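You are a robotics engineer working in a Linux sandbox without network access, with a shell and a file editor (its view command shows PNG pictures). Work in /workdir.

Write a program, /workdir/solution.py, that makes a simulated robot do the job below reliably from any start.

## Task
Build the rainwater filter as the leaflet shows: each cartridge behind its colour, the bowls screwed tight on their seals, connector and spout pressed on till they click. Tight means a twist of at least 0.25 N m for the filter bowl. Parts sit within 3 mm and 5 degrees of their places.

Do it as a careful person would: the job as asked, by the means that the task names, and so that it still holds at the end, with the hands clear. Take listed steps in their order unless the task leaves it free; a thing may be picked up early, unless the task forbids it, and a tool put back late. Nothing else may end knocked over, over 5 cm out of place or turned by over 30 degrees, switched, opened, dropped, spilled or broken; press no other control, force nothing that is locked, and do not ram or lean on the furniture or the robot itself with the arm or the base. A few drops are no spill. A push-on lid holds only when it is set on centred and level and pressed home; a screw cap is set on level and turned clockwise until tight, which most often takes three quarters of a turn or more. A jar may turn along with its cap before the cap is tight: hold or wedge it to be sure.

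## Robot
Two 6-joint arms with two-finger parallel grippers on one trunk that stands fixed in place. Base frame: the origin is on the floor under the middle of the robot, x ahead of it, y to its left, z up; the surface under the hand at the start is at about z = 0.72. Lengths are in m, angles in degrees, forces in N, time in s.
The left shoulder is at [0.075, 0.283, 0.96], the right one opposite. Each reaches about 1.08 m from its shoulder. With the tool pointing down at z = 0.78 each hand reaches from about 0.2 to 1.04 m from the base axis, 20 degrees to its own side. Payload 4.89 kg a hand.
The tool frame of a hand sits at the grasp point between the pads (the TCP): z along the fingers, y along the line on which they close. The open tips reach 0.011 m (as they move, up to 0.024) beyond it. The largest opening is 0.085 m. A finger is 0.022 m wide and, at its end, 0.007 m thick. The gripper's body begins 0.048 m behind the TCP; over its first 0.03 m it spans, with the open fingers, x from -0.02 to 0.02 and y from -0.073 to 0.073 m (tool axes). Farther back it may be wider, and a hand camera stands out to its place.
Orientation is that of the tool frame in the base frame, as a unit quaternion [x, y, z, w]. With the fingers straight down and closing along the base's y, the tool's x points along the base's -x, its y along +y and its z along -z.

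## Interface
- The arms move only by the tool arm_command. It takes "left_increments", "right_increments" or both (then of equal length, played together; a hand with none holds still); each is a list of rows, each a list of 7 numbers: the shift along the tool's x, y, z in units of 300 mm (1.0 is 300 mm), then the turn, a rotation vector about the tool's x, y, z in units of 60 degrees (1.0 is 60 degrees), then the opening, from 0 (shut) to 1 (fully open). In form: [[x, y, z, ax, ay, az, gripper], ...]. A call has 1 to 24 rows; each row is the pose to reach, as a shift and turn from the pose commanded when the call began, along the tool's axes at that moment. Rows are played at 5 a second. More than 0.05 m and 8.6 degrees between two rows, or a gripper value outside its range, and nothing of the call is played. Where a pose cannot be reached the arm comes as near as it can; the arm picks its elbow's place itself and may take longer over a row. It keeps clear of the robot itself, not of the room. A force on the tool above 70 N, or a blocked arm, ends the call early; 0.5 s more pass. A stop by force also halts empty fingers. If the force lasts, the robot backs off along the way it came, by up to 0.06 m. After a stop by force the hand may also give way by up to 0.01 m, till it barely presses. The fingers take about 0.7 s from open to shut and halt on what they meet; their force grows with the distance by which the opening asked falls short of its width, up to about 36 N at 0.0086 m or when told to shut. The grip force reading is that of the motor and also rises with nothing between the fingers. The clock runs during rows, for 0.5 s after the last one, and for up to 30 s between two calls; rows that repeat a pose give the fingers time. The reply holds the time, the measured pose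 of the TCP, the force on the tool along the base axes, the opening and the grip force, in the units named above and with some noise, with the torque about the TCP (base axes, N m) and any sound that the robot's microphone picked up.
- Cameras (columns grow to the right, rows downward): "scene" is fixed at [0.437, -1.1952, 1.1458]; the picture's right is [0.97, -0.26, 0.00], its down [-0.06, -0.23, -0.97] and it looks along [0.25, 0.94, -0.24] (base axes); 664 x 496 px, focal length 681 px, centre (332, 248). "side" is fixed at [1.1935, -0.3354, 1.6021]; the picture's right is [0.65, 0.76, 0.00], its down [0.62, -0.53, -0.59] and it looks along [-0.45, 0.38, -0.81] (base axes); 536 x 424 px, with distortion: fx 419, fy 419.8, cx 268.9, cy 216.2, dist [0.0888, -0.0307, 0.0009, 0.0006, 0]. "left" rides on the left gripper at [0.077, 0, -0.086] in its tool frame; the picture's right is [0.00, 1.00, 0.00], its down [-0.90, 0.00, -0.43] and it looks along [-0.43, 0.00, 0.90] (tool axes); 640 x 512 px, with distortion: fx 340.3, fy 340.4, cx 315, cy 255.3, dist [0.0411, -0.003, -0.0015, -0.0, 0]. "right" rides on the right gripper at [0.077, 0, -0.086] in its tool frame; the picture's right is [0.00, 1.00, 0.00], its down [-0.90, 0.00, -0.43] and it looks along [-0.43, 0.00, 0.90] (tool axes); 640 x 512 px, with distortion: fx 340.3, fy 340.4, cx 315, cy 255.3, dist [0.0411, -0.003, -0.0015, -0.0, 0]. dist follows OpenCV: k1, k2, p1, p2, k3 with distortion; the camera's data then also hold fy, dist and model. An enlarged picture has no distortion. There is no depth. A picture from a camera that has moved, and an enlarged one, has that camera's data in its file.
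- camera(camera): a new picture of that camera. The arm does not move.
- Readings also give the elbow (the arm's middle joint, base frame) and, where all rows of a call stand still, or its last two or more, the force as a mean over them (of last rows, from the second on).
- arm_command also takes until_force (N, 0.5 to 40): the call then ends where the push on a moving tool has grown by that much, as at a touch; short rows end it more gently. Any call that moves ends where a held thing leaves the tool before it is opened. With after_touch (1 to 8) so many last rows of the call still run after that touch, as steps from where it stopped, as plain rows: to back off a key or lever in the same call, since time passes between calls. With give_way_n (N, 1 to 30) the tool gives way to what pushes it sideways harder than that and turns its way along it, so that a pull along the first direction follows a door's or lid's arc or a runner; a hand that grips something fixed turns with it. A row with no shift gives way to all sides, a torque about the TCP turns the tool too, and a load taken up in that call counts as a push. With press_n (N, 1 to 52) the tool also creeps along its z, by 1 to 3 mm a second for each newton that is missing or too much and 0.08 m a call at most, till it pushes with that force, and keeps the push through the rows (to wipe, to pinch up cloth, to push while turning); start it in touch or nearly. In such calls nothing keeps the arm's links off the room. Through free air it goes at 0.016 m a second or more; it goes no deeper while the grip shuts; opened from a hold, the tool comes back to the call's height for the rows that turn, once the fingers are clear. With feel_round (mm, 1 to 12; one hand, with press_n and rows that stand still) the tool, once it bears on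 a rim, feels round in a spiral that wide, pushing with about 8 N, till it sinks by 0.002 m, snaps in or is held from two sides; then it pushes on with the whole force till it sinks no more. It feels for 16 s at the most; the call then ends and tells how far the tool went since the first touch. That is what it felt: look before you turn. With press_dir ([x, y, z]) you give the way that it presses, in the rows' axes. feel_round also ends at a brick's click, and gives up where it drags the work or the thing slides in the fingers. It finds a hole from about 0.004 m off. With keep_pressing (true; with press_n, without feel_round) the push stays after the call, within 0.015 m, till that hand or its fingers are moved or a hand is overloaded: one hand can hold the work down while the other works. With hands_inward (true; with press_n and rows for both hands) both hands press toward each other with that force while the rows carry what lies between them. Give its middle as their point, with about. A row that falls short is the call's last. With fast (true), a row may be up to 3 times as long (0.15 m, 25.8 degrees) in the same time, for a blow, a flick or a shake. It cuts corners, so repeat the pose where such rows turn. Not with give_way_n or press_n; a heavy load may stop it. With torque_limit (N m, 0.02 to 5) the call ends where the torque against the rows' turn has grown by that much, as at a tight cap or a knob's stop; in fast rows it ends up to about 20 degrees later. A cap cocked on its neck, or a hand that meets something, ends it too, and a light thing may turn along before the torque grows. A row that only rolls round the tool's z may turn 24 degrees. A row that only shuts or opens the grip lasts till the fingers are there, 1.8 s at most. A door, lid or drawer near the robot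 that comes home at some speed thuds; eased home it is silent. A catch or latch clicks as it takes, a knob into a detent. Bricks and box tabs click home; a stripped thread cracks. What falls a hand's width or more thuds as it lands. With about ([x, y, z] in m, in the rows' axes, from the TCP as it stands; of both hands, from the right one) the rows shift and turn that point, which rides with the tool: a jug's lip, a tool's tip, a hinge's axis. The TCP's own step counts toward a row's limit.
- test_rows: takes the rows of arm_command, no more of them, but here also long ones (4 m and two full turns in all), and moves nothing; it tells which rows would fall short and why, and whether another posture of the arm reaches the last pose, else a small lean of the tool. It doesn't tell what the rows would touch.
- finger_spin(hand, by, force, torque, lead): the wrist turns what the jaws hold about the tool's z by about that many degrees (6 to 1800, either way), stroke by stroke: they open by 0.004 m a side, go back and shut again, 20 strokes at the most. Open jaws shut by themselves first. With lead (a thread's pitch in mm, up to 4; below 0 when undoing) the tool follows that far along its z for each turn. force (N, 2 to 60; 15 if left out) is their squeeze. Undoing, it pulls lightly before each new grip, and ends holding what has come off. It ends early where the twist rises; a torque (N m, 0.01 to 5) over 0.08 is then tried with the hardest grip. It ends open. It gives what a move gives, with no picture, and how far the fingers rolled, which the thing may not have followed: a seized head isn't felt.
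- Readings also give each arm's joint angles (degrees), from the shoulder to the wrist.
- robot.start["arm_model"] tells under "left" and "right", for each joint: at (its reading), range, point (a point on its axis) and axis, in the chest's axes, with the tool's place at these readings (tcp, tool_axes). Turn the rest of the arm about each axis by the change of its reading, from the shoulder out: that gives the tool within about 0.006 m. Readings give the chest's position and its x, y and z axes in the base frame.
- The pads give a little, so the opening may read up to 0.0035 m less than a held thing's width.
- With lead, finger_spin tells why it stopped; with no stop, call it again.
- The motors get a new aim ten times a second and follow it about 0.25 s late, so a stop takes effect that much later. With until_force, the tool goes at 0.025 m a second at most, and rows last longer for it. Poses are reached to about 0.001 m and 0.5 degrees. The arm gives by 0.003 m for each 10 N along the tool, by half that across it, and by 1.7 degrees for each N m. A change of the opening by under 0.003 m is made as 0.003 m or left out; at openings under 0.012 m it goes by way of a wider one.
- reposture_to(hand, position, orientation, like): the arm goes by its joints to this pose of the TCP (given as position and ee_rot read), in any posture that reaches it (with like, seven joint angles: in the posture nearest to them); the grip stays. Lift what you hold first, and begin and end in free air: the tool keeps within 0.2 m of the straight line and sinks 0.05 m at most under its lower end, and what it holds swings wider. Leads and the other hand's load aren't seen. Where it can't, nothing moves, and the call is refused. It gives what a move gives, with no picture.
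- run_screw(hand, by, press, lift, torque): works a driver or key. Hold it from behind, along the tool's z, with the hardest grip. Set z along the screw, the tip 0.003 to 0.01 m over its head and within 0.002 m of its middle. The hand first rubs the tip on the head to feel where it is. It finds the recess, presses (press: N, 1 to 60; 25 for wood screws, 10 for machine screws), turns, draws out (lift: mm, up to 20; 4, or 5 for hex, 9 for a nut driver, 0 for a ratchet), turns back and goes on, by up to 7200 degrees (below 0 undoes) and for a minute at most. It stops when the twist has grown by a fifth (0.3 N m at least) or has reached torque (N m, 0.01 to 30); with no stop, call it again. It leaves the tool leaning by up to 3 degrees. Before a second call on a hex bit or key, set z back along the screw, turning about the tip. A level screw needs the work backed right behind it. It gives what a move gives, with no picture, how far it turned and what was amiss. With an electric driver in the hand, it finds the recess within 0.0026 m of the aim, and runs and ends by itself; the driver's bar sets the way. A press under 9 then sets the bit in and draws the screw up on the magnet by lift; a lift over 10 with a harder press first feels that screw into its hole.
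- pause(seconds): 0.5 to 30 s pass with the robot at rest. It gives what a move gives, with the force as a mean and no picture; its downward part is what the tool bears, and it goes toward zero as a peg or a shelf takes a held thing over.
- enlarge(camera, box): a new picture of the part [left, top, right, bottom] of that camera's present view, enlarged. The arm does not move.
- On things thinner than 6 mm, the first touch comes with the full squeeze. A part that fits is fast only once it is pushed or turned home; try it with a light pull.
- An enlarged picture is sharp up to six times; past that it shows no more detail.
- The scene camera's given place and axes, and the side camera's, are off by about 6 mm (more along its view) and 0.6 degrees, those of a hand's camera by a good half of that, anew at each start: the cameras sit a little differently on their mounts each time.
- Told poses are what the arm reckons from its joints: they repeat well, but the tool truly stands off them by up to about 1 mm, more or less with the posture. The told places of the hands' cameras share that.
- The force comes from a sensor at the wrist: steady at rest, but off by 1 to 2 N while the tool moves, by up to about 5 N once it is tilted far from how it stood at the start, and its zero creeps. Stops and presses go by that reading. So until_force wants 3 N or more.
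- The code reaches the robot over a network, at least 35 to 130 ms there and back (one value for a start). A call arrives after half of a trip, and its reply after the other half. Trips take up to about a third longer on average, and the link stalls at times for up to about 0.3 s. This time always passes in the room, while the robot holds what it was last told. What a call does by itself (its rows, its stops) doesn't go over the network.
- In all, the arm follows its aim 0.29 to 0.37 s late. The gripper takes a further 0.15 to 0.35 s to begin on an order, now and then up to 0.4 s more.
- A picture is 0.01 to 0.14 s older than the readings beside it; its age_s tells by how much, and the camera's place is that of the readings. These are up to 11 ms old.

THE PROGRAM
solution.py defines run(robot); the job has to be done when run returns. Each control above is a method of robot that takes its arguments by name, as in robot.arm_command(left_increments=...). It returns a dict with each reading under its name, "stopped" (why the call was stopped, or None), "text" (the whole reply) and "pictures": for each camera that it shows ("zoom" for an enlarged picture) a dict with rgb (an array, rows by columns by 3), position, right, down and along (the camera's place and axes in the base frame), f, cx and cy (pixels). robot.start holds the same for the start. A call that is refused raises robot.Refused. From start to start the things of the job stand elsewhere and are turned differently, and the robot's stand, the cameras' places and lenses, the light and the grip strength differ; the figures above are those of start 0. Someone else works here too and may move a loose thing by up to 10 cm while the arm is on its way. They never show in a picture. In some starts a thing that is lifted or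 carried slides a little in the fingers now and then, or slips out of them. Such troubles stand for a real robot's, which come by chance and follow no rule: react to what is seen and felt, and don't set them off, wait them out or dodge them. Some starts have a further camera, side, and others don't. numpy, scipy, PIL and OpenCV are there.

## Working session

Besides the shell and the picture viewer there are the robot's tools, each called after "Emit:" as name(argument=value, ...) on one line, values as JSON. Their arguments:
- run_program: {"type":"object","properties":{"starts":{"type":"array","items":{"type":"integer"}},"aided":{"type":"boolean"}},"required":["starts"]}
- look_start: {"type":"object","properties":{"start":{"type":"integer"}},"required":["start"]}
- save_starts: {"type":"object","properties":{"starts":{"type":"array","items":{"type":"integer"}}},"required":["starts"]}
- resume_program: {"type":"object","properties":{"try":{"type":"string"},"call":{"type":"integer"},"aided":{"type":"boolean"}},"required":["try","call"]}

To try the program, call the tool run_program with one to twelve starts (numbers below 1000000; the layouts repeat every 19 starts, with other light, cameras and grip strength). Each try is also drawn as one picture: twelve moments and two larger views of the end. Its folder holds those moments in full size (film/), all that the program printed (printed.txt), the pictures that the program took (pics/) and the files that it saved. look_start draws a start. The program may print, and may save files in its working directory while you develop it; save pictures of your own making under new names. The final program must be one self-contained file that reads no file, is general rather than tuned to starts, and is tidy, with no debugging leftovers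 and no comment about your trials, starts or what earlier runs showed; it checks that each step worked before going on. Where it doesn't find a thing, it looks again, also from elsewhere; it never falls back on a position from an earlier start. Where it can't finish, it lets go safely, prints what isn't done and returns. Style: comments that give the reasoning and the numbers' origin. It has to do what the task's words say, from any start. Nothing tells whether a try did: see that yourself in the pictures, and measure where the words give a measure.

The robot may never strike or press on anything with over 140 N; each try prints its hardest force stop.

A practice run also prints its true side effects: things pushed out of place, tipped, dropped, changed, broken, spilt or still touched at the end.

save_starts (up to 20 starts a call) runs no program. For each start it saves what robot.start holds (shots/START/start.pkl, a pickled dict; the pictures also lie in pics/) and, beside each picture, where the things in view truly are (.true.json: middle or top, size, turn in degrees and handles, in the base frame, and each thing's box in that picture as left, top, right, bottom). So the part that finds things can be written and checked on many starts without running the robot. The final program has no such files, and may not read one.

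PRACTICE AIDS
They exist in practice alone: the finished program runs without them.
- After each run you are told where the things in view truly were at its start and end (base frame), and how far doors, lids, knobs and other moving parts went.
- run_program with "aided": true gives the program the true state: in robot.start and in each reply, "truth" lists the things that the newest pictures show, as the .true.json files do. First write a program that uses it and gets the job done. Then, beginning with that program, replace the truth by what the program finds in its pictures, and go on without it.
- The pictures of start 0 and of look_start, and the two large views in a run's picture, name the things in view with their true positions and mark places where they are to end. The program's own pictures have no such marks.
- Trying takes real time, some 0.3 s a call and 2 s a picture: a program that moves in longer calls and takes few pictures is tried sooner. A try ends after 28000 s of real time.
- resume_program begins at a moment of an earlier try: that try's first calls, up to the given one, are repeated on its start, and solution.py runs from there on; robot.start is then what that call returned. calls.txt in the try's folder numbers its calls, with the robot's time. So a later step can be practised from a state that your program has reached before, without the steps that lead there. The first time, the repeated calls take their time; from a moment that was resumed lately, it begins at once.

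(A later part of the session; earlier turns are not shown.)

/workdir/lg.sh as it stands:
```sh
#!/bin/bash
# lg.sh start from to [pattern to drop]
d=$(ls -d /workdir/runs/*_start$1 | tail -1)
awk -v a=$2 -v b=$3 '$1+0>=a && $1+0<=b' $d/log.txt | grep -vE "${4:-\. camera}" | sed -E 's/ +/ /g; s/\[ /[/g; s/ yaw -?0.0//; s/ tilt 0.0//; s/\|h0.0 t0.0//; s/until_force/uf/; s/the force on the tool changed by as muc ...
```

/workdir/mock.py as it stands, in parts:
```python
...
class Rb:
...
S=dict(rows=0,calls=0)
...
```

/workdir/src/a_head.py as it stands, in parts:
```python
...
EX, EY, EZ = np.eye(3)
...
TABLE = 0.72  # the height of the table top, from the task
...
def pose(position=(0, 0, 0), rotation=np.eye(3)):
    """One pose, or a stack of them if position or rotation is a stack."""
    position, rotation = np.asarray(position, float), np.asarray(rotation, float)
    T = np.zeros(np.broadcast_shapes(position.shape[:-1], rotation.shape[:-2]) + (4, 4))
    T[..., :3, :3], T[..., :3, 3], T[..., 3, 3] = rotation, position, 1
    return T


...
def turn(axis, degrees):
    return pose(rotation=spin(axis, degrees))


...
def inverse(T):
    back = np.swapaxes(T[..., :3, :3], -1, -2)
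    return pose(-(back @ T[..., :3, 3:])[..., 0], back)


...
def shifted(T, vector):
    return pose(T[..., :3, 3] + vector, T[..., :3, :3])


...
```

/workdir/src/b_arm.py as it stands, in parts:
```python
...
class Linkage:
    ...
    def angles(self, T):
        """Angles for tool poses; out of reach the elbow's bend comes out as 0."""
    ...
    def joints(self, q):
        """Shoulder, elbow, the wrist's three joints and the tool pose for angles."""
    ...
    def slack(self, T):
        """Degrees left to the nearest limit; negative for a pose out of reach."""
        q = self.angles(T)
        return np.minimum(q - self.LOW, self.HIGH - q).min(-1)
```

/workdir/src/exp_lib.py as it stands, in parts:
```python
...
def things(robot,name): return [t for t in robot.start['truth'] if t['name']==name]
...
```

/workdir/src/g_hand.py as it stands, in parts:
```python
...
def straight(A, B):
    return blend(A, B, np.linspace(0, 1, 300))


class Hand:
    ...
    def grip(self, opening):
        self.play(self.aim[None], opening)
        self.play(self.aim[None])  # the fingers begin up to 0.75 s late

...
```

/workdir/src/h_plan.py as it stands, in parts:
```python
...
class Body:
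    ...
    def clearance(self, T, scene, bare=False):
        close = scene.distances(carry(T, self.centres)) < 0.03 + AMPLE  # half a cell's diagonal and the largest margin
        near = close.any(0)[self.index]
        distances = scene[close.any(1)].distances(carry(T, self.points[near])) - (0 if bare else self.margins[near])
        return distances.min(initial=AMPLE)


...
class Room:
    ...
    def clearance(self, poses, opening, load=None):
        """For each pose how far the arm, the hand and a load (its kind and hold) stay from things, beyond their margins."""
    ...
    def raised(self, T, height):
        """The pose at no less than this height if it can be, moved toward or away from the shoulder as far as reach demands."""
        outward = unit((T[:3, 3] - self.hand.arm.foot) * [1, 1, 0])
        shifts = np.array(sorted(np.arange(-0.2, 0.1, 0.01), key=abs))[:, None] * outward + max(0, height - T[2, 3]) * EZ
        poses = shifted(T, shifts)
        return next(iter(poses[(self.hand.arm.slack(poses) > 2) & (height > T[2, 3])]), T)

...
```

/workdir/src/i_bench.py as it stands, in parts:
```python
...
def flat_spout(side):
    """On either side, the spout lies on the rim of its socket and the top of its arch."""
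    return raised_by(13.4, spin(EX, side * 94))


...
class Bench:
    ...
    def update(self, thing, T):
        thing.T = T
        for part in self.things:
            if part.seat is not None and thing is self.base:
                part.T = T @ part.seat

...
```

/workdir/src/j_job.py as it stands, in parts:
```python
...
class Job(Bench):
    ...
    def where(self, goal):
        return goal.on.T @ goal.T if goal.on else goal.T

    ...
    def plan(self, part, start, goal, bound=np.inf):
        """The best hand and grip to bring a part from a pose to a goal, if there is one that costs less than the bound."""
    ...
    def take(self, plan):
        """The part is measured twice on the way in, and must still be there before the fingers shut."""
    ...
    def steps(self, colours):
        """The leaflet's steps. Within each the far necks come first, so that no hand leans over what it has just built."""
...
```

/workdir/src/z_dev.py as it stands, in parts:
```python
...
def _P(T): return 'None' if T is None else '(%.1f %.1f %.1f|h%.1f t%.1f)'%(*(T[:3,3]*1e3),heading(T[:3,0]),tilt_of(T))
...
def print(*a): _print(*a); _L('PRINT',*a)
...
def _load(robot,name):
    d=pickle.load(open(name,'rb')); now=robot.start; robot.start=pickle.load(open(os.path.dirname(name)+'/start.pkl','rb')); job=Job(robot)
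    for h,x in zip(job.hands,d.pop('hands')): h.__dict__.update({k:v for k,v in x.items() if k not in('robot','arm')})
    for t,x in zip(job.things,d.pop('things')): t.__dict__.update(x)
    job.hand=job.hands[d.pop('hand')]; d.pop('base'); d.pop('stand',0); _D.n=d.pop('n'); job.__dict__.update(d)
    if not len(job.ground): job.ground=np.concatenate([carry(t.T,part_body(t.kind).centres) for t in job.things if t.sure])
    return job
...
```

```bash
cd /workdir; cat src/dev.py; cat replay.py; cat sf.py; cat build.py; cat ed.py
```

```text
import sys,time,os; sys.path.insert(0,'/workdir/src')
from data import *
for f in('a_head','b_arm','c_shapes','c_models','d_view','e_see','f_search','g_hand','h_plan','i_bench','j_job'):
    if os.path.exists(f'/workdir/src/{f}.py'): exec(compile(open(f'/workdir/src/{f}.py').read(),f,'exec'))
TINT=pickle.load(open('/workdir/tint.pkl','rb')) if os.path.exists('/workdir/tint.pkl') else None
CAL=pickle.load(open('/workdir/cal.pkl','rb'))
NAMES={'filter base':'base','bowl seal':'seal','filter bowl':'bowl','hose connector':'connector','swivel spout':'spout','seal rest':'rest','spout stand':'stand','filter leaflet':'leaflet'}
def truthposes(truth):
    out=[]
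    for t in truth:
        k=NAMES.get(t['name'],t['name']); c=np.array(t['centre']); R=spin(EZ,t['yaw'])
        if t['tilt']>3: out.append((k,None,t)); continue
        c[2]-=t['size'][2]/2
        if abs(c[2]-0.72)<0.0011: c[2]=0.72
        if k=='seal' and abs(c[2]-0.733)<0.001: c[2]=0.733
        if k=='spout': c-=R[:,0]*0.0245
        if k=='leaflet': c-=R[:,1]*0.0965
        out.append((k,pose(c,R),t))
    return out
def mkview(d,m):
    v=View(pic(d,m)); v.m=m
    if m['cam'] in HANDS: v.T=v.T@nudge(CAL[d,m['cam']][:6])
    if m['cam'] in HANDS: v.tool=np.array(m['tool']); v.screen=gripper_shape(m['width']).at(v.tool)
    if m['cam'] in HANDS: v.balance(TINT[d,m['cam']])
    return v
def overlay(v,shapes,scale=2,world=None,im=None,col=(0,255,0)):
    if im is None: im=cv2.resize((255*(v.rgb[...,::-1]/255)**0.6).astype(np.uint8),None,fx=scale,fy=scale,interpolation=cv2.INTER_CUBIC)
    world=world or join(*shapes)
    for s in shapes:
        P,t,r=s.outline(v.eye,0.002)
        side=unit(np.cross(t,P-v.eye))*r[:,None]; P=np.r_[P+side,(P-side)[r>0]]
        dd=np.linalg.norm(P-v.eye,axis=1); ok=world.cast(v.eye,(P-v.eye)/dd[:,None])[0]>dd-0.002
        for u in (v.project(P[ok])+0.5)*scale-0.5: cv2.circle(im,(int(round(u[0])),int(round(u[1]))),0,col,1)
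    return im
def sheet(ims,out,cols):
    h=max(i.shape[0] for i in ims); w=max(i.shape[1] for i in ims); o=[]
    for i in ims:
        c=np.zeros((h,w,3),np.uint8); c[:i.shape[0],:i.shape[1]]=i; o.append(c)
    while len(o)%cols: o.append(np.zeros((h,w,3),np.uint8))
    cv2.imwrite(out,np.vstack([np.hstack(o[i:i+cols]) for i in range(0,len(o),cols)]))
def alltruth(d):
    out=list(start(d)['truth'])
    for m in metas(d)[:17]:
        for t in m['truth'] or []:
            if not any(t['name']==u['name'] and np.linalg.norm(np.array(t['centre'])-u['centre'])<0.01 for u in out): out.append(t)
    return out
sys.path.insert(0,'/workdir')
from replay import stream,picmap
np.set_printoptions(suppress=True,linewidth=170,precision=2)
def P_(T): return 'None' if T is None else '(%.1f %.1f %.1f|h%.1f t%.1f)'%(*(T[:3,3]*1e3),heading(T[:3,0]),tilt_of(T))
def rundir(x): return x if '/' in str(x) else sorted(glob.glob('/workdir/runs/*_start%s'%x))[-1]
def recview(d,rec):
    n,side,T,focal,centre,dist,screen,tint=rec
    v=View.__new__(View); v.rgb=cv2.imread(picmap(d)[n])[...,::-1].copy(); v.size=np.array(v.rgb.shape[1::-1])
    v.n,v.side,v.T,v.focal,v.centre,v.dist,v.screen=n,side,T,focal,centre,dist,Shape(*screen); v.balance(tint); return v
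def fits(d): return list(stream(d+'/fits.pkl'))
def recviews(d):
    return {r[0]:r for f in fits(d) for r in f['views']}
def crop(v,shapes,world=None,size=400,margin=1.5,cols=((0,255,0),(0,0,255),(255,255,0))):
    uv=v.project(np.concatenate([s.skin(0.01) for s in shapes])); uv=np.clip(uv,0,v.size); c=(uv.min(0)+uv.max(0))/2; r=max(np.ptp(uv,axis=0).max()*margin/2,30); sc=size/2/r
    M=np.array([[sc,0,size/2-sc*c[0]],[0,sc,size/2-sc*c[1]]]); im=cv2.warpAffine((255*(v.rgb[...,::-1]/255)**0.7).astype(np.uint8),M,(size,size),flags=cv2.INTER_CUBIC)
    for s,col in zip(shapes,cols):
        w=join(s,v.screen,*([world] if world is not None else [])); Pp,t,rr=s.outline(v.eye,0.002); side=unit(np.cross(t,Pp-v.eye))*rr[:,None]; Pp=np.r_[Pp+side,(Pp-side)[rr>0]]
        dd=np.linalg.norm(Pp-v.eye,axis=1); ok=w.cast(v.eye,(Pp-v.eye)/dd[:,None])[0]>dd-0.002
        for u in v.project(Pp[ok])*sc+M[:,2]: cv2.circle(im,(int(round(u[0])),int(round(u[1]))),0,col,1)
    cv2.putText(im,str(getattr(v,'n','')),(3,14),0,0.5,(0,255,255),1); return im
def synth(v,scene,shapes,size=400,margin=1.3):
    """real | rendered crop, both in wood-relative colours"""
    uv=v.project(np.concatenate([s.skin(0.01) for s in shapes])); uv=np.clip(uv,0,v.size); c=(uv.min(0)+uv.max(0))/2; r=max(np.ptp(uv,axis=0).max()*margin/2,30)
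    g=(np.arange(size)+0.5)/size*2*r-r; px=np.stack(np.meshgrid(g+c[0],g+c[1]),-1)
    def show(col):
        l,rr,b=np.moveaxis(col,-1,0); G=np.exp(l-(rr+b)/3); return np.clip(np.dstack([G*np.exp(b)*130,G*145,G*np.exp(rr)*160]),0,255).astype(np.uint8)
    real=show(sample(v.colours,px)); rays=v.rays(px[::2,::2].reshape(-1,2))@v.T[:3,:3].T
    col=np.concatenate([render(join(scene,v.screen),v.eye,v.eye+x)[0] for x in np.array_split(rays,10)]).reshape(size//2,size//2,3)
    return [real,cv2.resize(show(col),(size,size))]
# usage: replay.py rundir  : runs the present solution.py on the recorded replies (log goes to /tmp/rp/log.txt)
import sys,os,pickle,cv2,glob,numpy as np
def stream(f):
    f=open(f,'rb')
    while True:
        try: yield pickle.load(f)
        except Exception: return
import functools
@functools.cache
def picmap(d):
    files=sorted((f for f in glob.glob(d+'/pics/*.png') if not os.path.basename(f).startswith('000_')),key=lambda f:int(os.path.basename(f).split('_')[0]))
    ns=[x[0] for x in stream(d+'/calls.pkl') if x[1] in('camera','enlarge')]
    return dict(zip(ns,files[len(files)-len(ns):]))
class End(BaseException): pass
class Rp:
    class Refused(Exception): pass
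    def __init__(s,d): s.d=d; s.start=pickle.load(open(d+'/start.pkl','rb')); s.c=stream(d+'/calls.pkl')
    def __getattr__(s,name):
        def g(**kw):
            x=next(s.c,None)
            if x is None or x[1]!=name: raise End((name,x and x[:2]))
            n,_,_,rep=x
            for c,p in rep.get('pictures',{}).items(): p['rgb']=cv2.imread(picmap(s.d)[n])[...,::-1].copy()
            return rep
        return g
if __name__=='__main__':
    d=os.path.abspath(sys.argv[1]); src=open('/workdir/solution.py').read(); out=sys.argv[2] if len(sys.argv)>2 else '/tmp/rp'; os.makedirs(out,exist_ok=True); os.chdir(out); G={}
    exec(compile(src,'/workdir/solution.py','exec'),G)
    try: G['run'](Rp(d))
    except End as e: print('replay ends',e)
# sf.py start:call[:kind[:index]] ... -> overlays of the fits made at those calls (green: result, red: start)
exec(open('/workdir/src/dev.py').read())
ims=[]
for a in sys.argv[1:]:
    a=a.split(':'); d=rundir(a[0]); F=[f for f in fits(d) if f['n']==int(a[1]) and (len(a)<3 or f['kind'].startswith(a[2]))]
    for f in ([F[int(i)] for i in a[3].split(',')] if len(a)>3 else F[-1:]):
        print(f['kind'],P_(f['T0']),P_(f['r'][0]),'q%.2f w%.0f'%f['r'][1:])
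        for r in f['views'][:2]: ims.append(crop(recview(d,r),[SHAPES[f['kind']].at(f['r'][0])],Shape(*f['others'])))
sheet(ims,'v/a.png',min(4,len(ims)))
import sys
MODS=('a_head','b_arm','c_shapes','c_models','d_view','e_see','f_search','g_hand','h_plan','i_bench','j_job')
s=''.join(open(f'/workdir/src/{m}.py').read() for m in MODS)
if len(sys.argv)>1:
    s+='\n\nDEV_MODE=%r\n'%sys.argv[1:]+open('/workdir/src/z_dev.py').read()
if sys.argv[1:2]==['exp']: s+='\n'+open(sys.argv[2]).read()
compile(s,'s','exec'); open('/workdir/solution.py','w').write(s); print(s.count('\n'),'lines')
def sub(f,a,b):
    f='/workdir/src/'+f+'.py'; s=open(f).read(); assert s.count(a)==1,(f,s.count(a),a); open(f,'w').write(s.replace(a,b))
def cut(f,a,b,new):
    """replace from the start of a up to (not including) b"""
    f='/workdir/src/'+f+'.py'; s=open(f).read(); assert s.count(a)==1,(f,s.count(a),a); i=s.index(a); j=s.index(b,i+1) if b else len(s); open(f,'w').write(s[:i]+new+s[j:])
```

```bash
cd /workdir; W=220 ./lg.sh 194 388 440 'camera|enlarge' | head -90
```

```text
 388 736 . l 1 (709.1 316.1 823.3|h-179.1 t179.6) w17.3 F [-0.2 0.2 1.4] 
 389 737 . l 1 (709.1 316.1 823.3|h-179.1 t179.6) w17.3 F [-0.1 0. 1.2] 
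 390 740 . l 8 (708.8 316.3 881.6|h-179.1 t179.7) w17.3 F [0. 0.4 0.6] 
 390 740 DONE connector 0 err [-0.6 0.3 0.1] tilt 2.0
 390 740 ==== STEP spout x 0.156 mem 331
 390 740 PLAN spout (892.2 349.5 732.5|h-90.5 t94.4) left cost 37 grip (-0.0 -20.8 16.0|h-90.0 t90.0) way set (540.5 248.6 733.4|h-90.0 t94.0)
 391 771 . l 12 (917.6 350.5 849.9|h179.3 t175.3) w36.3 F [-0.4 -0.2 1.3] cpu28.6 
 392 771 refine spout [392] rating 0.54 moved [-0.2 0.4 0.9] (892.1 349.9 733.4|h-91.0 t94.0) err [-0.6 0.5 0.8] yaw -1.0 tilt 94.0
 392 771 refine spout [392, 40, 36] rating 0.54 moved [-0.1 -0.2 0. ] (892.0 349.6 733.4|h-91.0 t94.0) err [-0.6 0.3 0.8] yaw -1.0 tilt 94.0
 393 773 . l 6 (912.7 348.6 797.1|h179.0 t175.7) w36.3 F [0. 0.6 1.4] 
 394 773 refine spout [394] rating 0.43 moved [-0.5 0.8 0. ] (891.5 350.4 733.4|h-90.4 t94.0) err [-0.9 1.8 0.8] yaw -0.4 tilt 94.0
 394 773 refine spout [394, 392, 40] rating 0.52 moved [0.4 -0.6 0. ] (891.9 349.8 733.4|h-91.0 t94.0) err [-0.8 0.4 0.8] yaw -1.0 tilt 94.0
 395 775 . l 3 (912.8 349.0 792.7|h178.9 t175.6) w36.3 F [-0.3 -0.2 1.6] 
 396 778 . l 13 {'uf': 4} (908.9 349.7 750.4|h178.9 t176.1) w36.3 F [-0.5 0.7 1.4] 
 398 780 . l 1 (908.9 349.8 750.6|h179.0 t176.1) w22.1 F [-0.2 0.7 1.4] 
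 399 781 . l 1 (908.9 349.7 750.6|h178.9 t176.1) w22.1 F [-0.5 1. 1.5] 
 400 782 . l 6 (908.9 349.6 790.4|h179.0 t176.1) w22.1 F [-0.2 -0.1 0.3] 
 401 788 . l 24 (557.6 249.0 790.0|h179.9 t176.2) w22.1 F [-0.1 0.9 0.9] 
 403 788 hold spout q0.32 w89 moved [0.4 0. -0.3] (541.1 249.0 772.5|h-90.0 t93.8) err [-0.1 0.8 0.2] tilt 94.0
 404 790 . l 3 (556.6 248.7 778.9|h179.9 t176.2) w22.1 F [-0.3 0.3 0.9] 
 405 791 . l 4 (556.4 248.7 774.2|h179.9 t176.2) w22.1 F [0.1 0.6 1.1] 
 406 793 . l 6 {'uf': 4} (557.0 248.8 764.6|h179.9 t175.6) w22.1 F [-0.8 0.1 0.9] 
 407 795 . l 7 {'uf': 4} (557.5 248.8 750.7|h179.9 t175.6) w22.1 F [-0.5 0. 1.5] stopped in row 7 (left hand): TOUCH; the commanded pose now lies on the row's line, as far along as the tool got
 408 796 . l 1 (557.5 248.8 750.7|h179.9 t175.6) w26.9 F [-0.7 -0.2 0.9] 
 409 797 . l 1 (557.5 248.8 750.7|h179.9 t175.6) w26.9 F [-0.7 -0.4 1.1] 
 410 799 . l 8 (562.8 248.5 820.4|h179.9 t175.6) w26.9 F [-0.5 -0.3 0.6] 
 411 801 . l 7 (583.0 243.7 820.5|h161.6 t170.2) w85.1 F [-0.8 0.3 1.2] 
 412 801 refine spout [412] rating 0.43 moved [-0.2 2.7 0. ] (540.3 251.3 733.4|h-91.4 t94.0) err [-1.5 1.6 0.8] yaw -1.4 tilt 94.0
 412 801 PLAN spout (540.3 251.3 733.4|h-91.4 t94.0) left cost 181 grip (-0.0 -16.7 58.7|h-90.0 t135.0) way press final
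 413 805 . l 14 (675.6 247.9 811.8|h178.6 t131.2) w21.6 F [0.2 -0.9 3.1] Tz-0.11 
 414 805 refine spout [414] rating 0.50 moved [1.7 -2.5 0. ] (542.0 248.8 733.4|h-90.5 t94.0) err [0.6 0.1 0.8] yaw -0.5 tilt 94.0
 414 805 refine spout [414, 412] rating 0.46 moved [-1.2 0. 0. ] (540.8 248.8 733.4|h-90.3 t94.0) err [-0.6 0.3 0.8] yaw -0.3 tilt 94.0
 415 807 . l 6 (634.0 248.9 775.6|h179.3 t131.1) w21.6 F [0.8 -0.9 2.5] Tz-0.13 
 416 807 refine spout [416] rating 0.42 moved [0.6 0.1 0. ] (541.3 249.0 733.4|h-90.6 t94.0) err [-0.1 0.1 0.8] yaw -0.6 tilt 94.0
 416 807 refine spout [416, 414, 412] rating 0.45 moved [-0.4 -0.1 0. ] (541.0 248.9 733.4|h-90.5 t94.0) err [-0.4 0.2 0.8] yaw -0.5 tilt 94.0
 417 809 . l 3 (630.9 248.1 772.2|h179.3 t131.1) w21.6 F [0.4 -0.2 2.1] Tz-0.06 
 418 812 . l 13 {'uf': 4} (599.0 248.3 744.5|h179.8 t131.1) w21.6 F [0.6 -0.8 2.5] Tz-0.13 
 420 814 . l 1 (599.3 248.3 745.0|h179.7 t131.1) w8.0 F [0.4 -1.5 4. ] Tz-0.22 
 421 815 . l 1 (599.2 248.3 745.0|h179.7 t131.0) w8.0 F [0.2 -1.3 4.4] Tz-0.19 
 422 816 . l 6 (599.2 248.5 784.2|h179.8 t131.1) w8.0 F [-0.3 -0.9 1. ] Tz-0.14 
 422 816 PRINT spout: there is no clear way
 423 819 . l 3 (598.6 250.0 785.1|h178.8 t131.1) w8.0 F [-0.8 -1.3 1.8] Tz-0.19 cpu0.8 
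 425 819 hold spout q0.39 w85 moved [-1.4 -0.1 0.1] (539.0 251.3 773.5|h-91.3 t93.6) err [-0.8 -0.4 1.3] yaw -1.3 tilt 93.0
 426 820 . l 3 (599.8 250.3 772.8|h178.7 t130.6) w8.0 F [-0.2 -0.4 1.2] Tz-0.09 
 427 822 . l 4 (600.0 249.4 767.3|h178.7 t130.6) w8.0 F [-0.6 -1.2 1.9] Tz-0.19 
 428 823 . l 6 {'uf': 4} (600.0 249.5 758.6|h178.7 t130.6) w8.0 F [0.6 -0.9 1.6] Tz-0.13 
 429 825 . l 7 {'uf': 4} (599.9 249.6 744.8|h178.7 t130.6) w8.0 F [0.3 -1. 2. ] Tz-0.16 stopped in row 7 (left hand): TOUCH; the commanded pose now lies on the row's line, as far along as the tool got
 430 826 . l 1 (599.9 249.6 744.8|h178.7 t130.6) w14.5 F [-0.1 -1.1 1.8] Tz-0.15 
 431 827 . l 1 (599.9 249.6 744.8|h178.7 t130.6) w14.5 F [0.1 -1.1 1.8] Tz-0.17 
 432 830 . l 8 (653.2 248.6 789.8|h178.7 t130.6) w14.5 F [-0.1 0. 1.9] Tz-0.05 
 433 831 . l 1 (653.2 248.6 789.8|h178.7 t130.6) w24.4 F [-0.1 -0.1 1.6] Tz-0.07 
 434 832 . l 1 (653.3 248.6 789.8|h178.7 t130.6) w24.4 F [-0.2 -0.1 1.7] Tz-0.06 
 435 834 . l 6 (683.3 248.5 815.8|h178.7 t130.6) w24.4 F [-0.4 -0.9 1. ] Tz-0.13 
 435 834 PLAN spout (540.3 251.3 733.4|h-91.4 t94.0) left cost 181 grip (-0.0 -16.7 58.7|h-90.0 t135.0) way press final
 436 835 . l 3 (675.0 247.9 812.3|h178.4 t131.0) w21.6 F [0.3 -1.2 2.3] Tz-0.19 
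 437 835 refine spout [437] rating 0.49 moved [0.2 -0.5 0. ] (540.5 250.8 733.4|h-90.8 t94.0) err [-0.1 0.7 0.8] yaw -0.8 tilt 94.0
 438 837 . l 6 (633.9 249.6 775.5|h178.9 t131.0) w21.6 F [-0.1 -1. 2.6] Tz-0.15 
 439 837 refine spout [439] rating 0.42 moved [-0. 0. -0.] (540.5 250.8 733.4|h-90.9 t94.0) err [-0.1 0.6 0.8] yaw -0.9 tilt 94.0
 439 837 refine spout [439, 437] rating 0.47 moved [-0. -0. 0.] (540.5 250.8 733.4|h-90.9 t94.0) err [-0.1 0.6 0.8] yaw -0.9 tilt 94.0
 440 839 . l 3 (630.7 249.7 772.4|h179.4 t131.0) w21.6 F [-0.8 -1.1 2.6] Tz-0.17 
```

```bash
cd /workdir; cat > /tmp/r1.py <<'E'
import sys; sys.argv=sys.argv[:1]; __name__='x'
exec(open('/workdir/mock.py').read())
np.set_printoptions(suppress=True,linewidth=170,precision=1)
job=_load(Rb(),'/workdir/runs/024_start194/state_390.pkl'); S.update(line='',rows=0,calls=0)
name,kind,goal=job.steps(job.colours)[-1]
sp=job.things[-1]; sp.T=pose([0.5403,0.2513,0])@turn(EZ,-91.4)@flat_spout(np.sign(sp.T[2,1]))
job.crowded={}
p=job.plan(sp,sp.T,goal); print(p.cost,_P(p.grip.T))
job.take(p); h=p.hand
A=h.aim; B=shifted(job.where(goal)@inverse(h.hold),(goal.entry+0.02)*EZ)
print(_P(A),h.arm.angles(A),h.arm.slack(A)); print(_P(B),h.arm.angles(B),h.arm.slack(B))
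room=job.room(h); load=(kind,h.hold)
print(room.clearance([A,B],h.width,load))
for height in np.arange(TABLE,TABLE+0.5,0.04):
    a,b=room.raised(A,height),room.raised(B,height)
    qa,qb=h.arm.angles(a),h.arm.angles(b); path=h.arm.joints(qa+np.linspace(0,1,30)[:,None]*(qb-qa))[1]
    print('%.2f'%height,_P(a),_P(b),(room.clearance(path,h.width,load)*1e3).round().astype(int))
    print('     ',(room.clearance(straight(A,a)[::30],h.width,load)*1e3).round().astype(int),(room.clearance(straight(b,B)[::30],h.width,load)*1e3).round().astype(int))
E
python3 /tmp/r1.py
```

```text
180.75495725612961 (-0.0 -16.7 58.7|h-90.0 t135.0)Traceback (most recent call last):
  File "/tmp/r1.py", line 9, in <module>
    job.take(p); h=p.hand
    ~~~~~~~~^^^
  File "j_job", line 177, in take
  File "g_hand", line 95, in grip
  File "<string>", line 18, in play
KeyError: 'w'
```

```bash
cd /workdir; sed -i "s/^job.take(p)/S['w']=p.grip.width; job.take(p)/" /tmp/r1.py; python3 /tmp/r1.py
```

```text
180.75495725612961 (-0.0 -16.7 58.7|h-90.0 t135.0)
(598.1 249.9 784.3|h178.6 t131.0) [ -3.2  51.2  70.8 -49.   -1.4  -1.2] 11.013885697687115
(443.1 481.2 849.6|h60.9 t135.0) [ 39.5  19.1 114.9 -43.  -14.9 164.5] 6.468548321198597
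[0. 0.]
0.72 (598.1 249.9 784.3|h178.6 t131.0) (443.1 481.2 849.6|h60.9 t135.0) [  6  -8 -20 -31 -31 -30 -27 -27 -24 -24 -27 -29 -30 -29 -27 -22 -21 -25 -28 -28 -28 -27 -25 -23 -18 -12  -7  -4   0   6]
      [6 6 6 6 6 6 6 6 6 6] [6 6 6 6 6 6 6 6 6 6]
0.76 (598.1 249.9 784.3|h178.6 t131.0) (443.1 481.2 849.6|h60.9 t135.0) [  6  -8 -20 -31 -31 -30 -27 -27 -24 -24 -27 -29 -30 -29 -27 -22 -21 -25 -28 -28 -28 -27 -25 -23 -18 -12  -7  -4   0   6]
      [6 6 6 6 6 6 6 6 6 6] [6 6 6 6 6 6 6 6 6 6]
0.80 (598.1 249.9 800.0|h178.6 t131.0) (443.1 481.2 849.6|h60.9 t135.0) [  5 -10 -18 -26 -29 -25 -25 -24 -22 -18 -22 -25 -26 -25 -21 -17 -21 -25 -28 -28 -28 -27 -24 -21 -17 -11  -7  -3   0   6]
      [6 6 5 5 5 5 5 5 5 5] [6 6 6 6 6 6 6 6 6 6]
0.84 (598.1 249.9 840.0|h178.6 t131.0) (443.1 481.2 849.6|h60.9 t135.0) [  5  -5 -12 -15 -18 -16 -14 -13 -12 -13 -16 -21 -22 -21 -21 -15 -21 -25 -28 -28 -27 -25 -20 -19 -15 -10  -5  -3   0   6]
      [6 5 5 5 5 4 4 4 4 5] [6 6 6 6 6 6 6 6 6 6]
0.88 (598.1 249.9 880.0|h178.6 t131.0) (443.1 481.2 880.0|h60.9 t135.0) [ 20  20  14   9   5   3   3   4   6  -1  -4  -5  -6  -6  -8 -11 -13 -17 -20 -20 -17 -15 -12 -11  -8  -5  -2   4  11  19]
      [ 6  5  5  4  4  5  6 10 17 20] [19 18 18 16 14 12 11 10  8  7]
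0.92 (598.1 249.9 920.0|h178.6 t131.0) (443.1 481.2 920.0|h60.9 t135.0) [20 20 20 20 20 20 20 20 20 20 20 20 20 19 13 10  8  6  4  1  0 -2 -2  0  4  8 12 17 20 20]
      [ 6  5  4  4  5 11 20 20 20 20] [20 20 20 20 20 19 18 16 12  8]
0.96 (598.1 249.9 960.0|h178.6 t131.0) (443.1 481.2 960.0|h60.9 t135.0) [20 20 20 20 20 20 20 20 20 20 20 20 20 20 20 20 20 20 20 20 20 20 20 20 20 20 20 20 20 20]
      [ 6  5  4  5 12 20 20 20 20 20] [20 20 20 20 20 20 20 19 16 11]
1.00 (598.1 249.9 1000.0|h178.6 t131.0) (443.1 481.2 1000.0|h60.9 t135.0) [20 20 20 20 20 20 20 20 20 20 20 20 20 20 20 20 20 20 20 20 20 20 20 20 20 20 20 20 20 20]
      [ 6  5  4  9 20 20 20 20 20 20] [20 20 20 20 20 20 20 20 19 12]
1.04 (598.1 249.9 1040.0|h178.6 t131.0) (443.1 481.2 1040.0|h60.9 t135.0) [20 20 20 20 20 20 20 20 20 20 20 20 20 20 20 20 20 20 20 20 20 20 20 20 20 20 20 20 20 20]
      [ 6  4  5 17 20 20 20 20 20 20] [20 20 20 20 20 20 20 20 19 14]
1.08 (598.1 249.9 1080.0|h178.6 t131.0) (443.1 481.2 1080.0|h60.9 t135.0) [20 20 20 20 20 20 20 20 20 20 20 20 20 20 20 20 20 20 20 20 20 20 20 20 20 20 20 20 20 20]
      [ 6  4  7 20 20 20 20 20 20 20] [20 20 20 20 20 20 20 20 20 17]
1.12 (598.1 249.9 1120.0|h178.6 t131.0) (443.1 481.2 1120.0|h60.9 t135.0) [20 20 20 20 20 20 20 20 20 20 20 20 20 20 20 20 20 20 20 20 20 20 20 20 20 20 20 20 20 20]
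      [ 6  4 10 20 20 20 20 20 20 20] [20 20 20 20 20 20 20 20 20 18]
1.16 (598.1 249.9 1160.0|h178.6 t131.0) (443.1 481.2 1160.0|h60.9 t135.0) [20 20 20 20 20 20 20 20 20 20 20 20 20 20 20 20 20 20 20 20 20 20 20 20 20 20 20 20 20 20]
      [ 6  4 16 20 20 20 20 20 20 20] [20 20 20 20 20 20 20 20 20 19]
1.20 (588.6 252.9 1200.0|h178.6 t131.0) (443.1 481.2 1200.0|h60.9 t135.0) [20 20 20 20 20 20 20 20 20 20 20 20 20 20 20 20 20 20 20 20 20 20 20 20 20 20 20 20 20 20]
      [ 6  4 20 20 20 20 20 20 20 20] [20 20 20 20 20 20 20 20 20 19]
```

```bash
cd /workdir; for s in 190 191 195 200 202; do echo "== $s"; d=runs/024_start$s; n=$(grep -n "STEP connector" $d/log.txt | cut -d: -f1); tail -n +$n $d/log.txt | grep -E "PLAN|hold|DONE|PRINT|press_n|refine base|TOUCH" | sed -E 's/ +/ /g; s/\[ /[/g; s/stopped in row.*TOUCH.*/TOUCH/' | cut -c1-165; done
```

```text
== 190
 351 671 PLAN connector (759.8 -403.4 720.0|h0.0 t0.0) right cost 66 grip (-3.1 0.8 70.9|h165.0 t172.0) way press final
 364 696 refine base [364] rating 0.90 moved [-1. 1.5 0.2] (757.9 9.5 719.9|h163.2 t0.0) err [-1.1 0.5 1.2] yaw 0.2 tilt 0.0
 365 696 hold connector q0.66 w67 moved [-0.3 -0. -0. ] (907.2 -36.5 792.3|h13.0 t0.4) err [-1.6 0.4 0.8] yaw 0.0 tilt 0.0
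 369 704 . r 14 {'press_n': 28} (903.7 -35.1 823.5|h178.5 t170.7) w12.8 F [-4.4 -1.7 27.8] Tz0.05 heard: snap
 372 710 PRINT connector: the arm fell short
 375 714 DONE connector 0 err [-1.7 0.5 0.4] yaw 0.0 tilt 1.0
 375 714 PLAN spout (867.4 -134.6 748.0|h20.7 t100.7) right cost 204 grip (-4.3 20.0 53.8|h-78.0 t120.0) way press final
 379 722 PRINT spout: it lies otherwise than was thought
 382 726 PLAN spout (871.0 -131.6 742.1|h18.4 t98.1) right cost 50 grip (0.0 23.6 92.0|h90.0 t90.0) way set (693.8 -298.0 733.4|h30.0 t94.0)
 396 773 hold spout q0.60 w107 moved [0.3 -0.2 2.8] (693.8 -298.2 776.1|h29.9 t95.2) err [-0.6 0.9 -1.3] yaw 0.9 tilt 96.0
 400 780 . r 7 {'until_force': 4} (740.0 -378.2 745.0|h120.1 t176.7) w7.9 F [0.5 -0.5 0.7] Tz0.02 TOUCH
 405 787 PLAN spout (693.3 -297.9 733.4|h29.6 t94.0) right cost 155 grip (0.0 19.4 60.6|h90.0 t125.0) way press final
 418 812 refine base [418] rating 0.73 moved [0.4 -1.8 0. ] (758.3 7.7 720.0|h162.9 t0.0) err [-0.7 -1.3 1.3] yaw -0.1 tilt 0.0
 418 812 refine base [418, 364] rating 0.78 moved [0.3 1.5 -0.4] (758.6 9.2 719.6|h163.2 t0.0) err [-0.4 0.2 0.9] yaw 0.2 tilt 0.0
 419 812 hold spout q0.45 w58 moved [-0. 0.5 -0. ] (607.7 54.8 793.3|h163.6 t0.4) err [-1.2 0.3 -1.6] yaw 0.6 tilt 1.0
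 422 817 . r 6 {'until_force': 4} (603.7 37.2 830.3|h-107.0 t125.1) w7.9 F [0. 0.2 2.4] Tz-0.07 TOUCH
 423 819 . r 6 {'press_n': 7} (604.0 37.5 826.1|h-106.9 t125.1) w7.9 F [0.2 -0.1 2.6] Tz-0.02 
 424 822 . r 14 {'press_n': 28} (603.6 37.6 813.1|h-105.8 t123.7) w7.9 F [-1.7 -0.1 26.3] Tz0.01 heard: snap
 427 827 DONE spout 0 err [-0.9 -0.8 -1.4] yaw 0.2 tilt 0.0
 428 832 PRINT the filter is built
== 191
 349 684 PLAN connector (918.3 -452.7 720.0|h0.0 t0.0) right cost 21 grip (0.0 0.0 71.1|h165.0 t180.0) way press final
 363 714 refine base [363] rating 0.58 moved [-1.6 1.2 -0.2] (749.7 21.1 719.7|h9.2 t0.0) err [-1.3 0.1 1. ] yaw 0.2 tilt 0.0
 364 714 hold connector q0.66 w137 moved [0. 0. -0.6] (597.2 -4.9 791.8|h39.1 t0.1) err [-0.8 0.1 -0.7] yaw 0.0 tilt 1.0
 368 722 . r 14 {'press_n': 28} (596.6 -3.1 820.5|h-156.0 t179.3) w12.7 F [-4.1 -1.7 27.5] Tz0.02 heard: snap
 371 728 DONE connector 0 err [-1.3 0.1 0.2] yaw 0.0 tilt 1.0
 371 728 PLAN spout (815.7 -136.9 732.0|h-110.5 t0.0) right cost 171 grip (-0.0 -16.7 63.7|h-90.0 t135.0) way press final
 384 753 refine base [384] rating 0.65 moved [0.9 -0.3 0.3] (750.6 20.8 720.0|h9.1 t0.0) err [-0.4 -0.2 1.3] yaw 0.1 tilt 0.0
 384 753 refine base [384, 363] rating 0.67 moved [-0.2 0.1 -0.2] (750.5 20.9 719.8|h9.1 t0.0) err [-0.5 -0.1 1.1] yaw 0.1 tilt 0.0
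 385 753 hold spout q0.45 w81 moved [0.1 0.7 0.4] (904.0 46.8 793.2|h8.9 t0.3) err [-0.4 1.3 -0.8] yaw -0.1 tilt 1.0
 389 762 . r 14 {'press_n': 28} (907.4 30.1 814.0|h-80.2 t134.2) w8.1 F [-1.2 2.6 27.2] Tz0.10 heard: snap
 392 767 PRINT spout: the arm fell short
 395 772 DONE spout 0 err [-1.6 0.3 -1.3] yaw 0.1 tilt 0.0
 396 777 PRINT the filter is built
== 195
 358 691 PLAN connector (779.1 -365.3 720.0|h0.0 t0.0) right cost 27 grip (0.0 0.0 71.1|h180.0 t180.0) way press final
 371 714 refine base [371] rating 0.50 moved [0.2 -5.2 0.6] (692.9 7.6 720.0|h93.6 t0.0) err [0.9 -5.4 1.3] yaw -0.4 tilt 0.0
 372 714 hold connector q0.70 w141 moved [-0.1 -0.2 0.2] (702.1 -143.0 792.7|h63.4 t0.3) err [0.3 -1. 0.2] yaw 0.0 tilt 0.0
 375 719 . r 6 {'until_force': 4} (702.7 -148.2 842.4|h-116.2 t179.6) w12.9 F [0.8 -0.4 1.6] Tz0.02 TOUCH
 376 721 . r 6 {'press_n': 7} (702.9 -148.2 842.4|h-116.1 t179.6) w12.9 F [-1. -1.2 7.4] Tz0.04 
 379 725 . r 6 {'until_force': 4} (702.2 -149.7 842.3|h-115.7 t179.8) w12.9 F [0.6 -0.2 0.9] Tz0.02 TOUCH
 380 727 . r 6 {'press_n': 7} (702.0 -149.5 842.3|h-116.2 t179.9) w12.9 F [-0.6 -0.7 7. ] Tz0.04 
 383 731 . r 6 {'until_force': 4} (703.4 -146.5 841.4|h-116.1 t179.7) w12.9 F [0.6 -0.1 -0.4] Tz0.03 TOUCH
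 384 733 . r 6 {'press_n': 7} (702.9 -146.4 836.3|h-116.2 t179.4) w12.9 F [-2.1 1.2 5.2] Tz0.05 
 385 737 . r 14 {'press_n': 28} (703.8 -145.5 824.2|h-116.1 t179.4) w13.2 F [-5.7 3.4 27.2] Tz0.06 heard: snap
 388 742 DONE connector 0 err [-0.3 -5.1 0.5] yaw 0.0 tilt 2.0
 388 742 PLAN spout (809.7 -124.3 732.0|h-91.3 t0.0) right cost 12 grip (0.0 0.0 100.1|h180.0 t180.0) way slide (683.2 163.3 755.0|h53.6 t0.0)
 401 773 refine base [401] rating 0.59 moved [-0.8 5.3 0.1] (692.1 12.8 720.1|h93.5 t0.0) err [0.1 -0.2 1.4] yaw -0.5 tilt 0.0
 402 773 hold spout q0.38 w204 moved [-0. -0. 0.] (683.4 163.9 792.5|h53.3 t0.1) err [-0.3 0.4 -0.5] yaw 0.3 tilt 0.0
 406 780 . r 10 {'press_n': 11} (682.8 168.9 856.4|h-126.0 t179.7) w8.1 F [0. -1. 10.1] Tz0.04 
 411 787 PLAN spout (681.2 168.2 759.0|h52.6 t0.0) right cost 116 grip (2.2 10.2 61.9|h78.0 t145.0) way press final
 423 806 refine base [423] rating 0.67 moved [-0.2 0.9 0.2] (691.9 13.7 720.3|h93.5 t0.0) err [-0.1 0.7 1.6] yaw -0.5 tilt 0.0
 423 806 refine base [423, 401] rating 0.67 moved [0.1 -0.1 -0.1] (692.1 13.6 720.1|h93.5 t0.0) err [0.1 0.6 1.4] yaw -0.5 tilt 0.0
 424 806 hold spout q0.53 w68 moved [2.3 -0.5 1.6] (684.4 167.6 795.2|h92.8 t0.5) err [-3.4 0.8 2.1] yaw -1.2 tilt 1.0
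 427 811 . r 6 {'until_force': 4} (670.1 170.9 837.1|h171.3 t145.5) w8.1 F [0.4 1. 1.8] Tz-0.03 TOUCH
 428 813 . r 6 {'press_n': 7} (669.8 171.0 837.0|h171.4 t145.3) w8.1 F [-0.7 0.1 7.9] Tz-0.06 
 431 817 . r 6 {'until_force': 4} (669.9 171.2 837.1|h172.1 t145.8) w8.1 F [0.7 0.9 0.6] Tz-0.05 TOUCH
 432 818 . r 6 {'press_n': 7} (669.7 171.3 837.0|h172.0 t145.6) w8.1 F [0. 0.2 6.2] Tz-0.06 
 435 822 . r 6 {'until_force': 4} (671.9 171.0 836.1|h171.3 t145.8) w8.1 F [0.3 1. 0.3] Tz-0.06 TOUCH
 436 824 . r 6 {'press_n': 7} (671.1 170.3 825.0|h171.8 t146.0) w8.1 F [-0.2 1. 0.7] Tz-0.05 
 437 828 . r 14 {'press_n': 28} (669.3 171.5 814.8|h171.6 t144.9) w8.1 F [-7.5 -1.4 25.1] Tz-0.13 heard: snap
 440 833 DONE spout 0 err [-0.1 0.5 -0.9] yaw -1.5 tilt 0.0
 442 840 PRINT the filter is built
== 200
 352 698 PLAN connector (756.3 -383.9 720.0|h0.0 t0.0) right cost 46 grip (0.0 0.0 69.1|h165.0 t180.0) way press final
 366 727 refine base [366] rating 0.48 moved [-0.9 1.2 0.3] (746.7 65.0 720.0|h142.0 t0.0) err [-1.3 0. 1.3] yaw 0.0 tilt 0.0
 367 727 hold connector q0.62 w139 moved [-0.2 -0.3 -0.5] (869.3 -32.5 792.8|h7.1 t0.2) err [-0.7 1.5 -0.7] yaw 0.0 tilt 0.0
 371 735 . r 14 {'press_n': 28} (870.6 -30.6 821.4|h171.7 t179.6) w12.9 F [-3.5 -0.5 27.1] Tz0.00 heard: snap
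 374 741 PRINT connector: the arm fell short
 377 745 DONE connector 0 err [-1.3 1.1 0.5] yaw 0.0 tilt 1.0
 377 745 PLAN spout (884.4 -197.1 732.0|h-101.3 t0.0) left cost 158 grip (2.7 -12.6 65.8|h-78.0 t135.0) way press final
 392 779 refine base [392] rating 0.67 moved [2. 2.2 0.4] (748.7 67.3 720.4|h142.4 t0.0) err [0.7 2.3 1.7] yaw 0.4 tilt 0.0
 393 779 hold spout q0.49 w90 moved [-0.6 -0.9 0.6] (623.6 160.8 793.3|h141.6 t0.2) err [-0.1 0.7 0.3] yaw 0.6 tilt 1.0
 396 784 . l 6 {'until_force': 4} (630.9 173.4 837.7|h64.6 t135.2) w8.1 F [1.3 0.2 -0.3] Tz-0.12 TOUCH
 397 786 . l 6 {'press_n': 7} (630.9 173.6 829.3|h64.6 t135.0) w8.1 F [0.5 0.4 0.3] Tz-0.04 
 398 789 . l 14 {'press_n': 28} (630.6 174.0 821.6|h64.3 t134.5) w8.1 F [-8.1 -2. 29.1] Tz-0.15 heard: snap
 401 795 DONE spout 0 err [-0. 1.2 -0.7] yaw 0.4 tilt 0.0
 402 800 PRINT the filter is built
== 202
 422 810 PLAN connector (907.1 120.2 720.0|h0.0 t0.0) left cost 24 grip (0.0 0.0 69.1|h165.0 t180.0) way press final
 436 836 refine base [436] rating 0.58 moved [-1.2 -0.8 0.2] (552.6 360.7 719.9|h-69.1 t0.0) err [0.6 -0.3 1.2] yaw -0.1 tilt 0.0
 436 836 refine base [436, 382, 371] rating 0.53 moved [0.6 0.4 -0.1] (553.2 361.1 719.8|h-69.2 t0.0) err [1.2 0.1 1.1] yaw -0.2 tilt 0.0
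 437 836 hold connector q0.63 w131 moved [-0.1 -0.4 -1.3] (499.0 506.9 790.8|h95.8 t0.2) err [-0. -0.2 0.3] yaw 0.0 tilt 0.0
 440 841 . l 6 {'until_force': 4} (497.8 507.5 836.1|h-99.2 t179.8) w12.9 F [-0.2 0.3 1.3] Tz0.01 TOUCH
 441 843 . l 6 {'press_n': 7} (497.8 507.6 834.8|h-99.2 t179.6) w12.9 F [-0.7 0.3 6.6] Tz0.02 
 442 846 . l 14 {'press_n': 28} (498.1 507.2 820.1|h-99.2 t179.6) w12.9 F [-4.5 -1.4 26.2] Tz0.04 heard: snap
 445 852 DONE connector 0 err [0.7 -0.1 0.3] yaw 0.0 tilt 1.0
 445 852 PLAN spout (866.5 294.6 733.4|h-119.3 t94.0) left cost 25 grip (-0.0 -23.6 53.0|h-90.0 t90.0) way set (347.9 654.9 733.4|h-30.0 t94.0)
 459 910 hold spout q0.57 w99 moved [0. 0.1 -1.1] (348.0 655.9 770.7|h-30.1 t93.7) err [-0.1 -0.3 0.4] yaw -1.1 tilt 94.0
 463 917 . l 7 {'until_force': 4} (375.7 703.0 751.9|h-120.4 t175.5) w7.5 F [0.3 0.7 1.9] Tz0.01 TOUCH
 468 924 PLAN spout (346.4 656.0 733.4|h-31.1 t94.0) left cost 151 grip (-0.0 -19.4 60.6|h-90.0 t125.0) way press final
 481 948 refine base [481] rating 0.57 moved [-2.5 -1.2 0.2] (550.7 359.9 720.0|h-68.9 t0.0) err [-2.3 -1.1 1.3] yaw 0.1 tilt 0.0
 481 948 refine base [481, 436, 382] rating 0.65 moved [2.6 1. -0.5] (553.3 360.9 719.5|h-69.2 t0.0) err [0.3 -0.1 0.8] yaw -0.2 tilt 0.0
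 482 948 hold spout q0.40 w72 moved [0.5 0. -0.6] (609.3 215.4 792.9|h-69.3 t0.1) err [-2.2 -1.3 -1.2] yaw -4.3 tilt 1.0
 485 953 . l 6 {'until_force': 4} (591.8 208.7 831.1|h-159.1 t125.1) w8.1 F [0.7 -0.3 -0.3] Tz0.03 TOUCH
 486 955 . l 6 {'press_n': 7} (592.3 208.9 821.1|h-158.8 t125.2) w8.1 F [-0.4 1.7 0.8] Tz0.08 
 487 958 . l 14 {'press_n': 28} (591.3 208.7 810.9|h-158.5 t123.8) w8.1 F [-2.3 2.3 27.5] Tz0.15 heard: snap
 490 964 DONE spout 0 err [-0.6 -0.5 -1.6] yaw -3.2 tilt 0.0
 491 968 PRINT the filter is built
```

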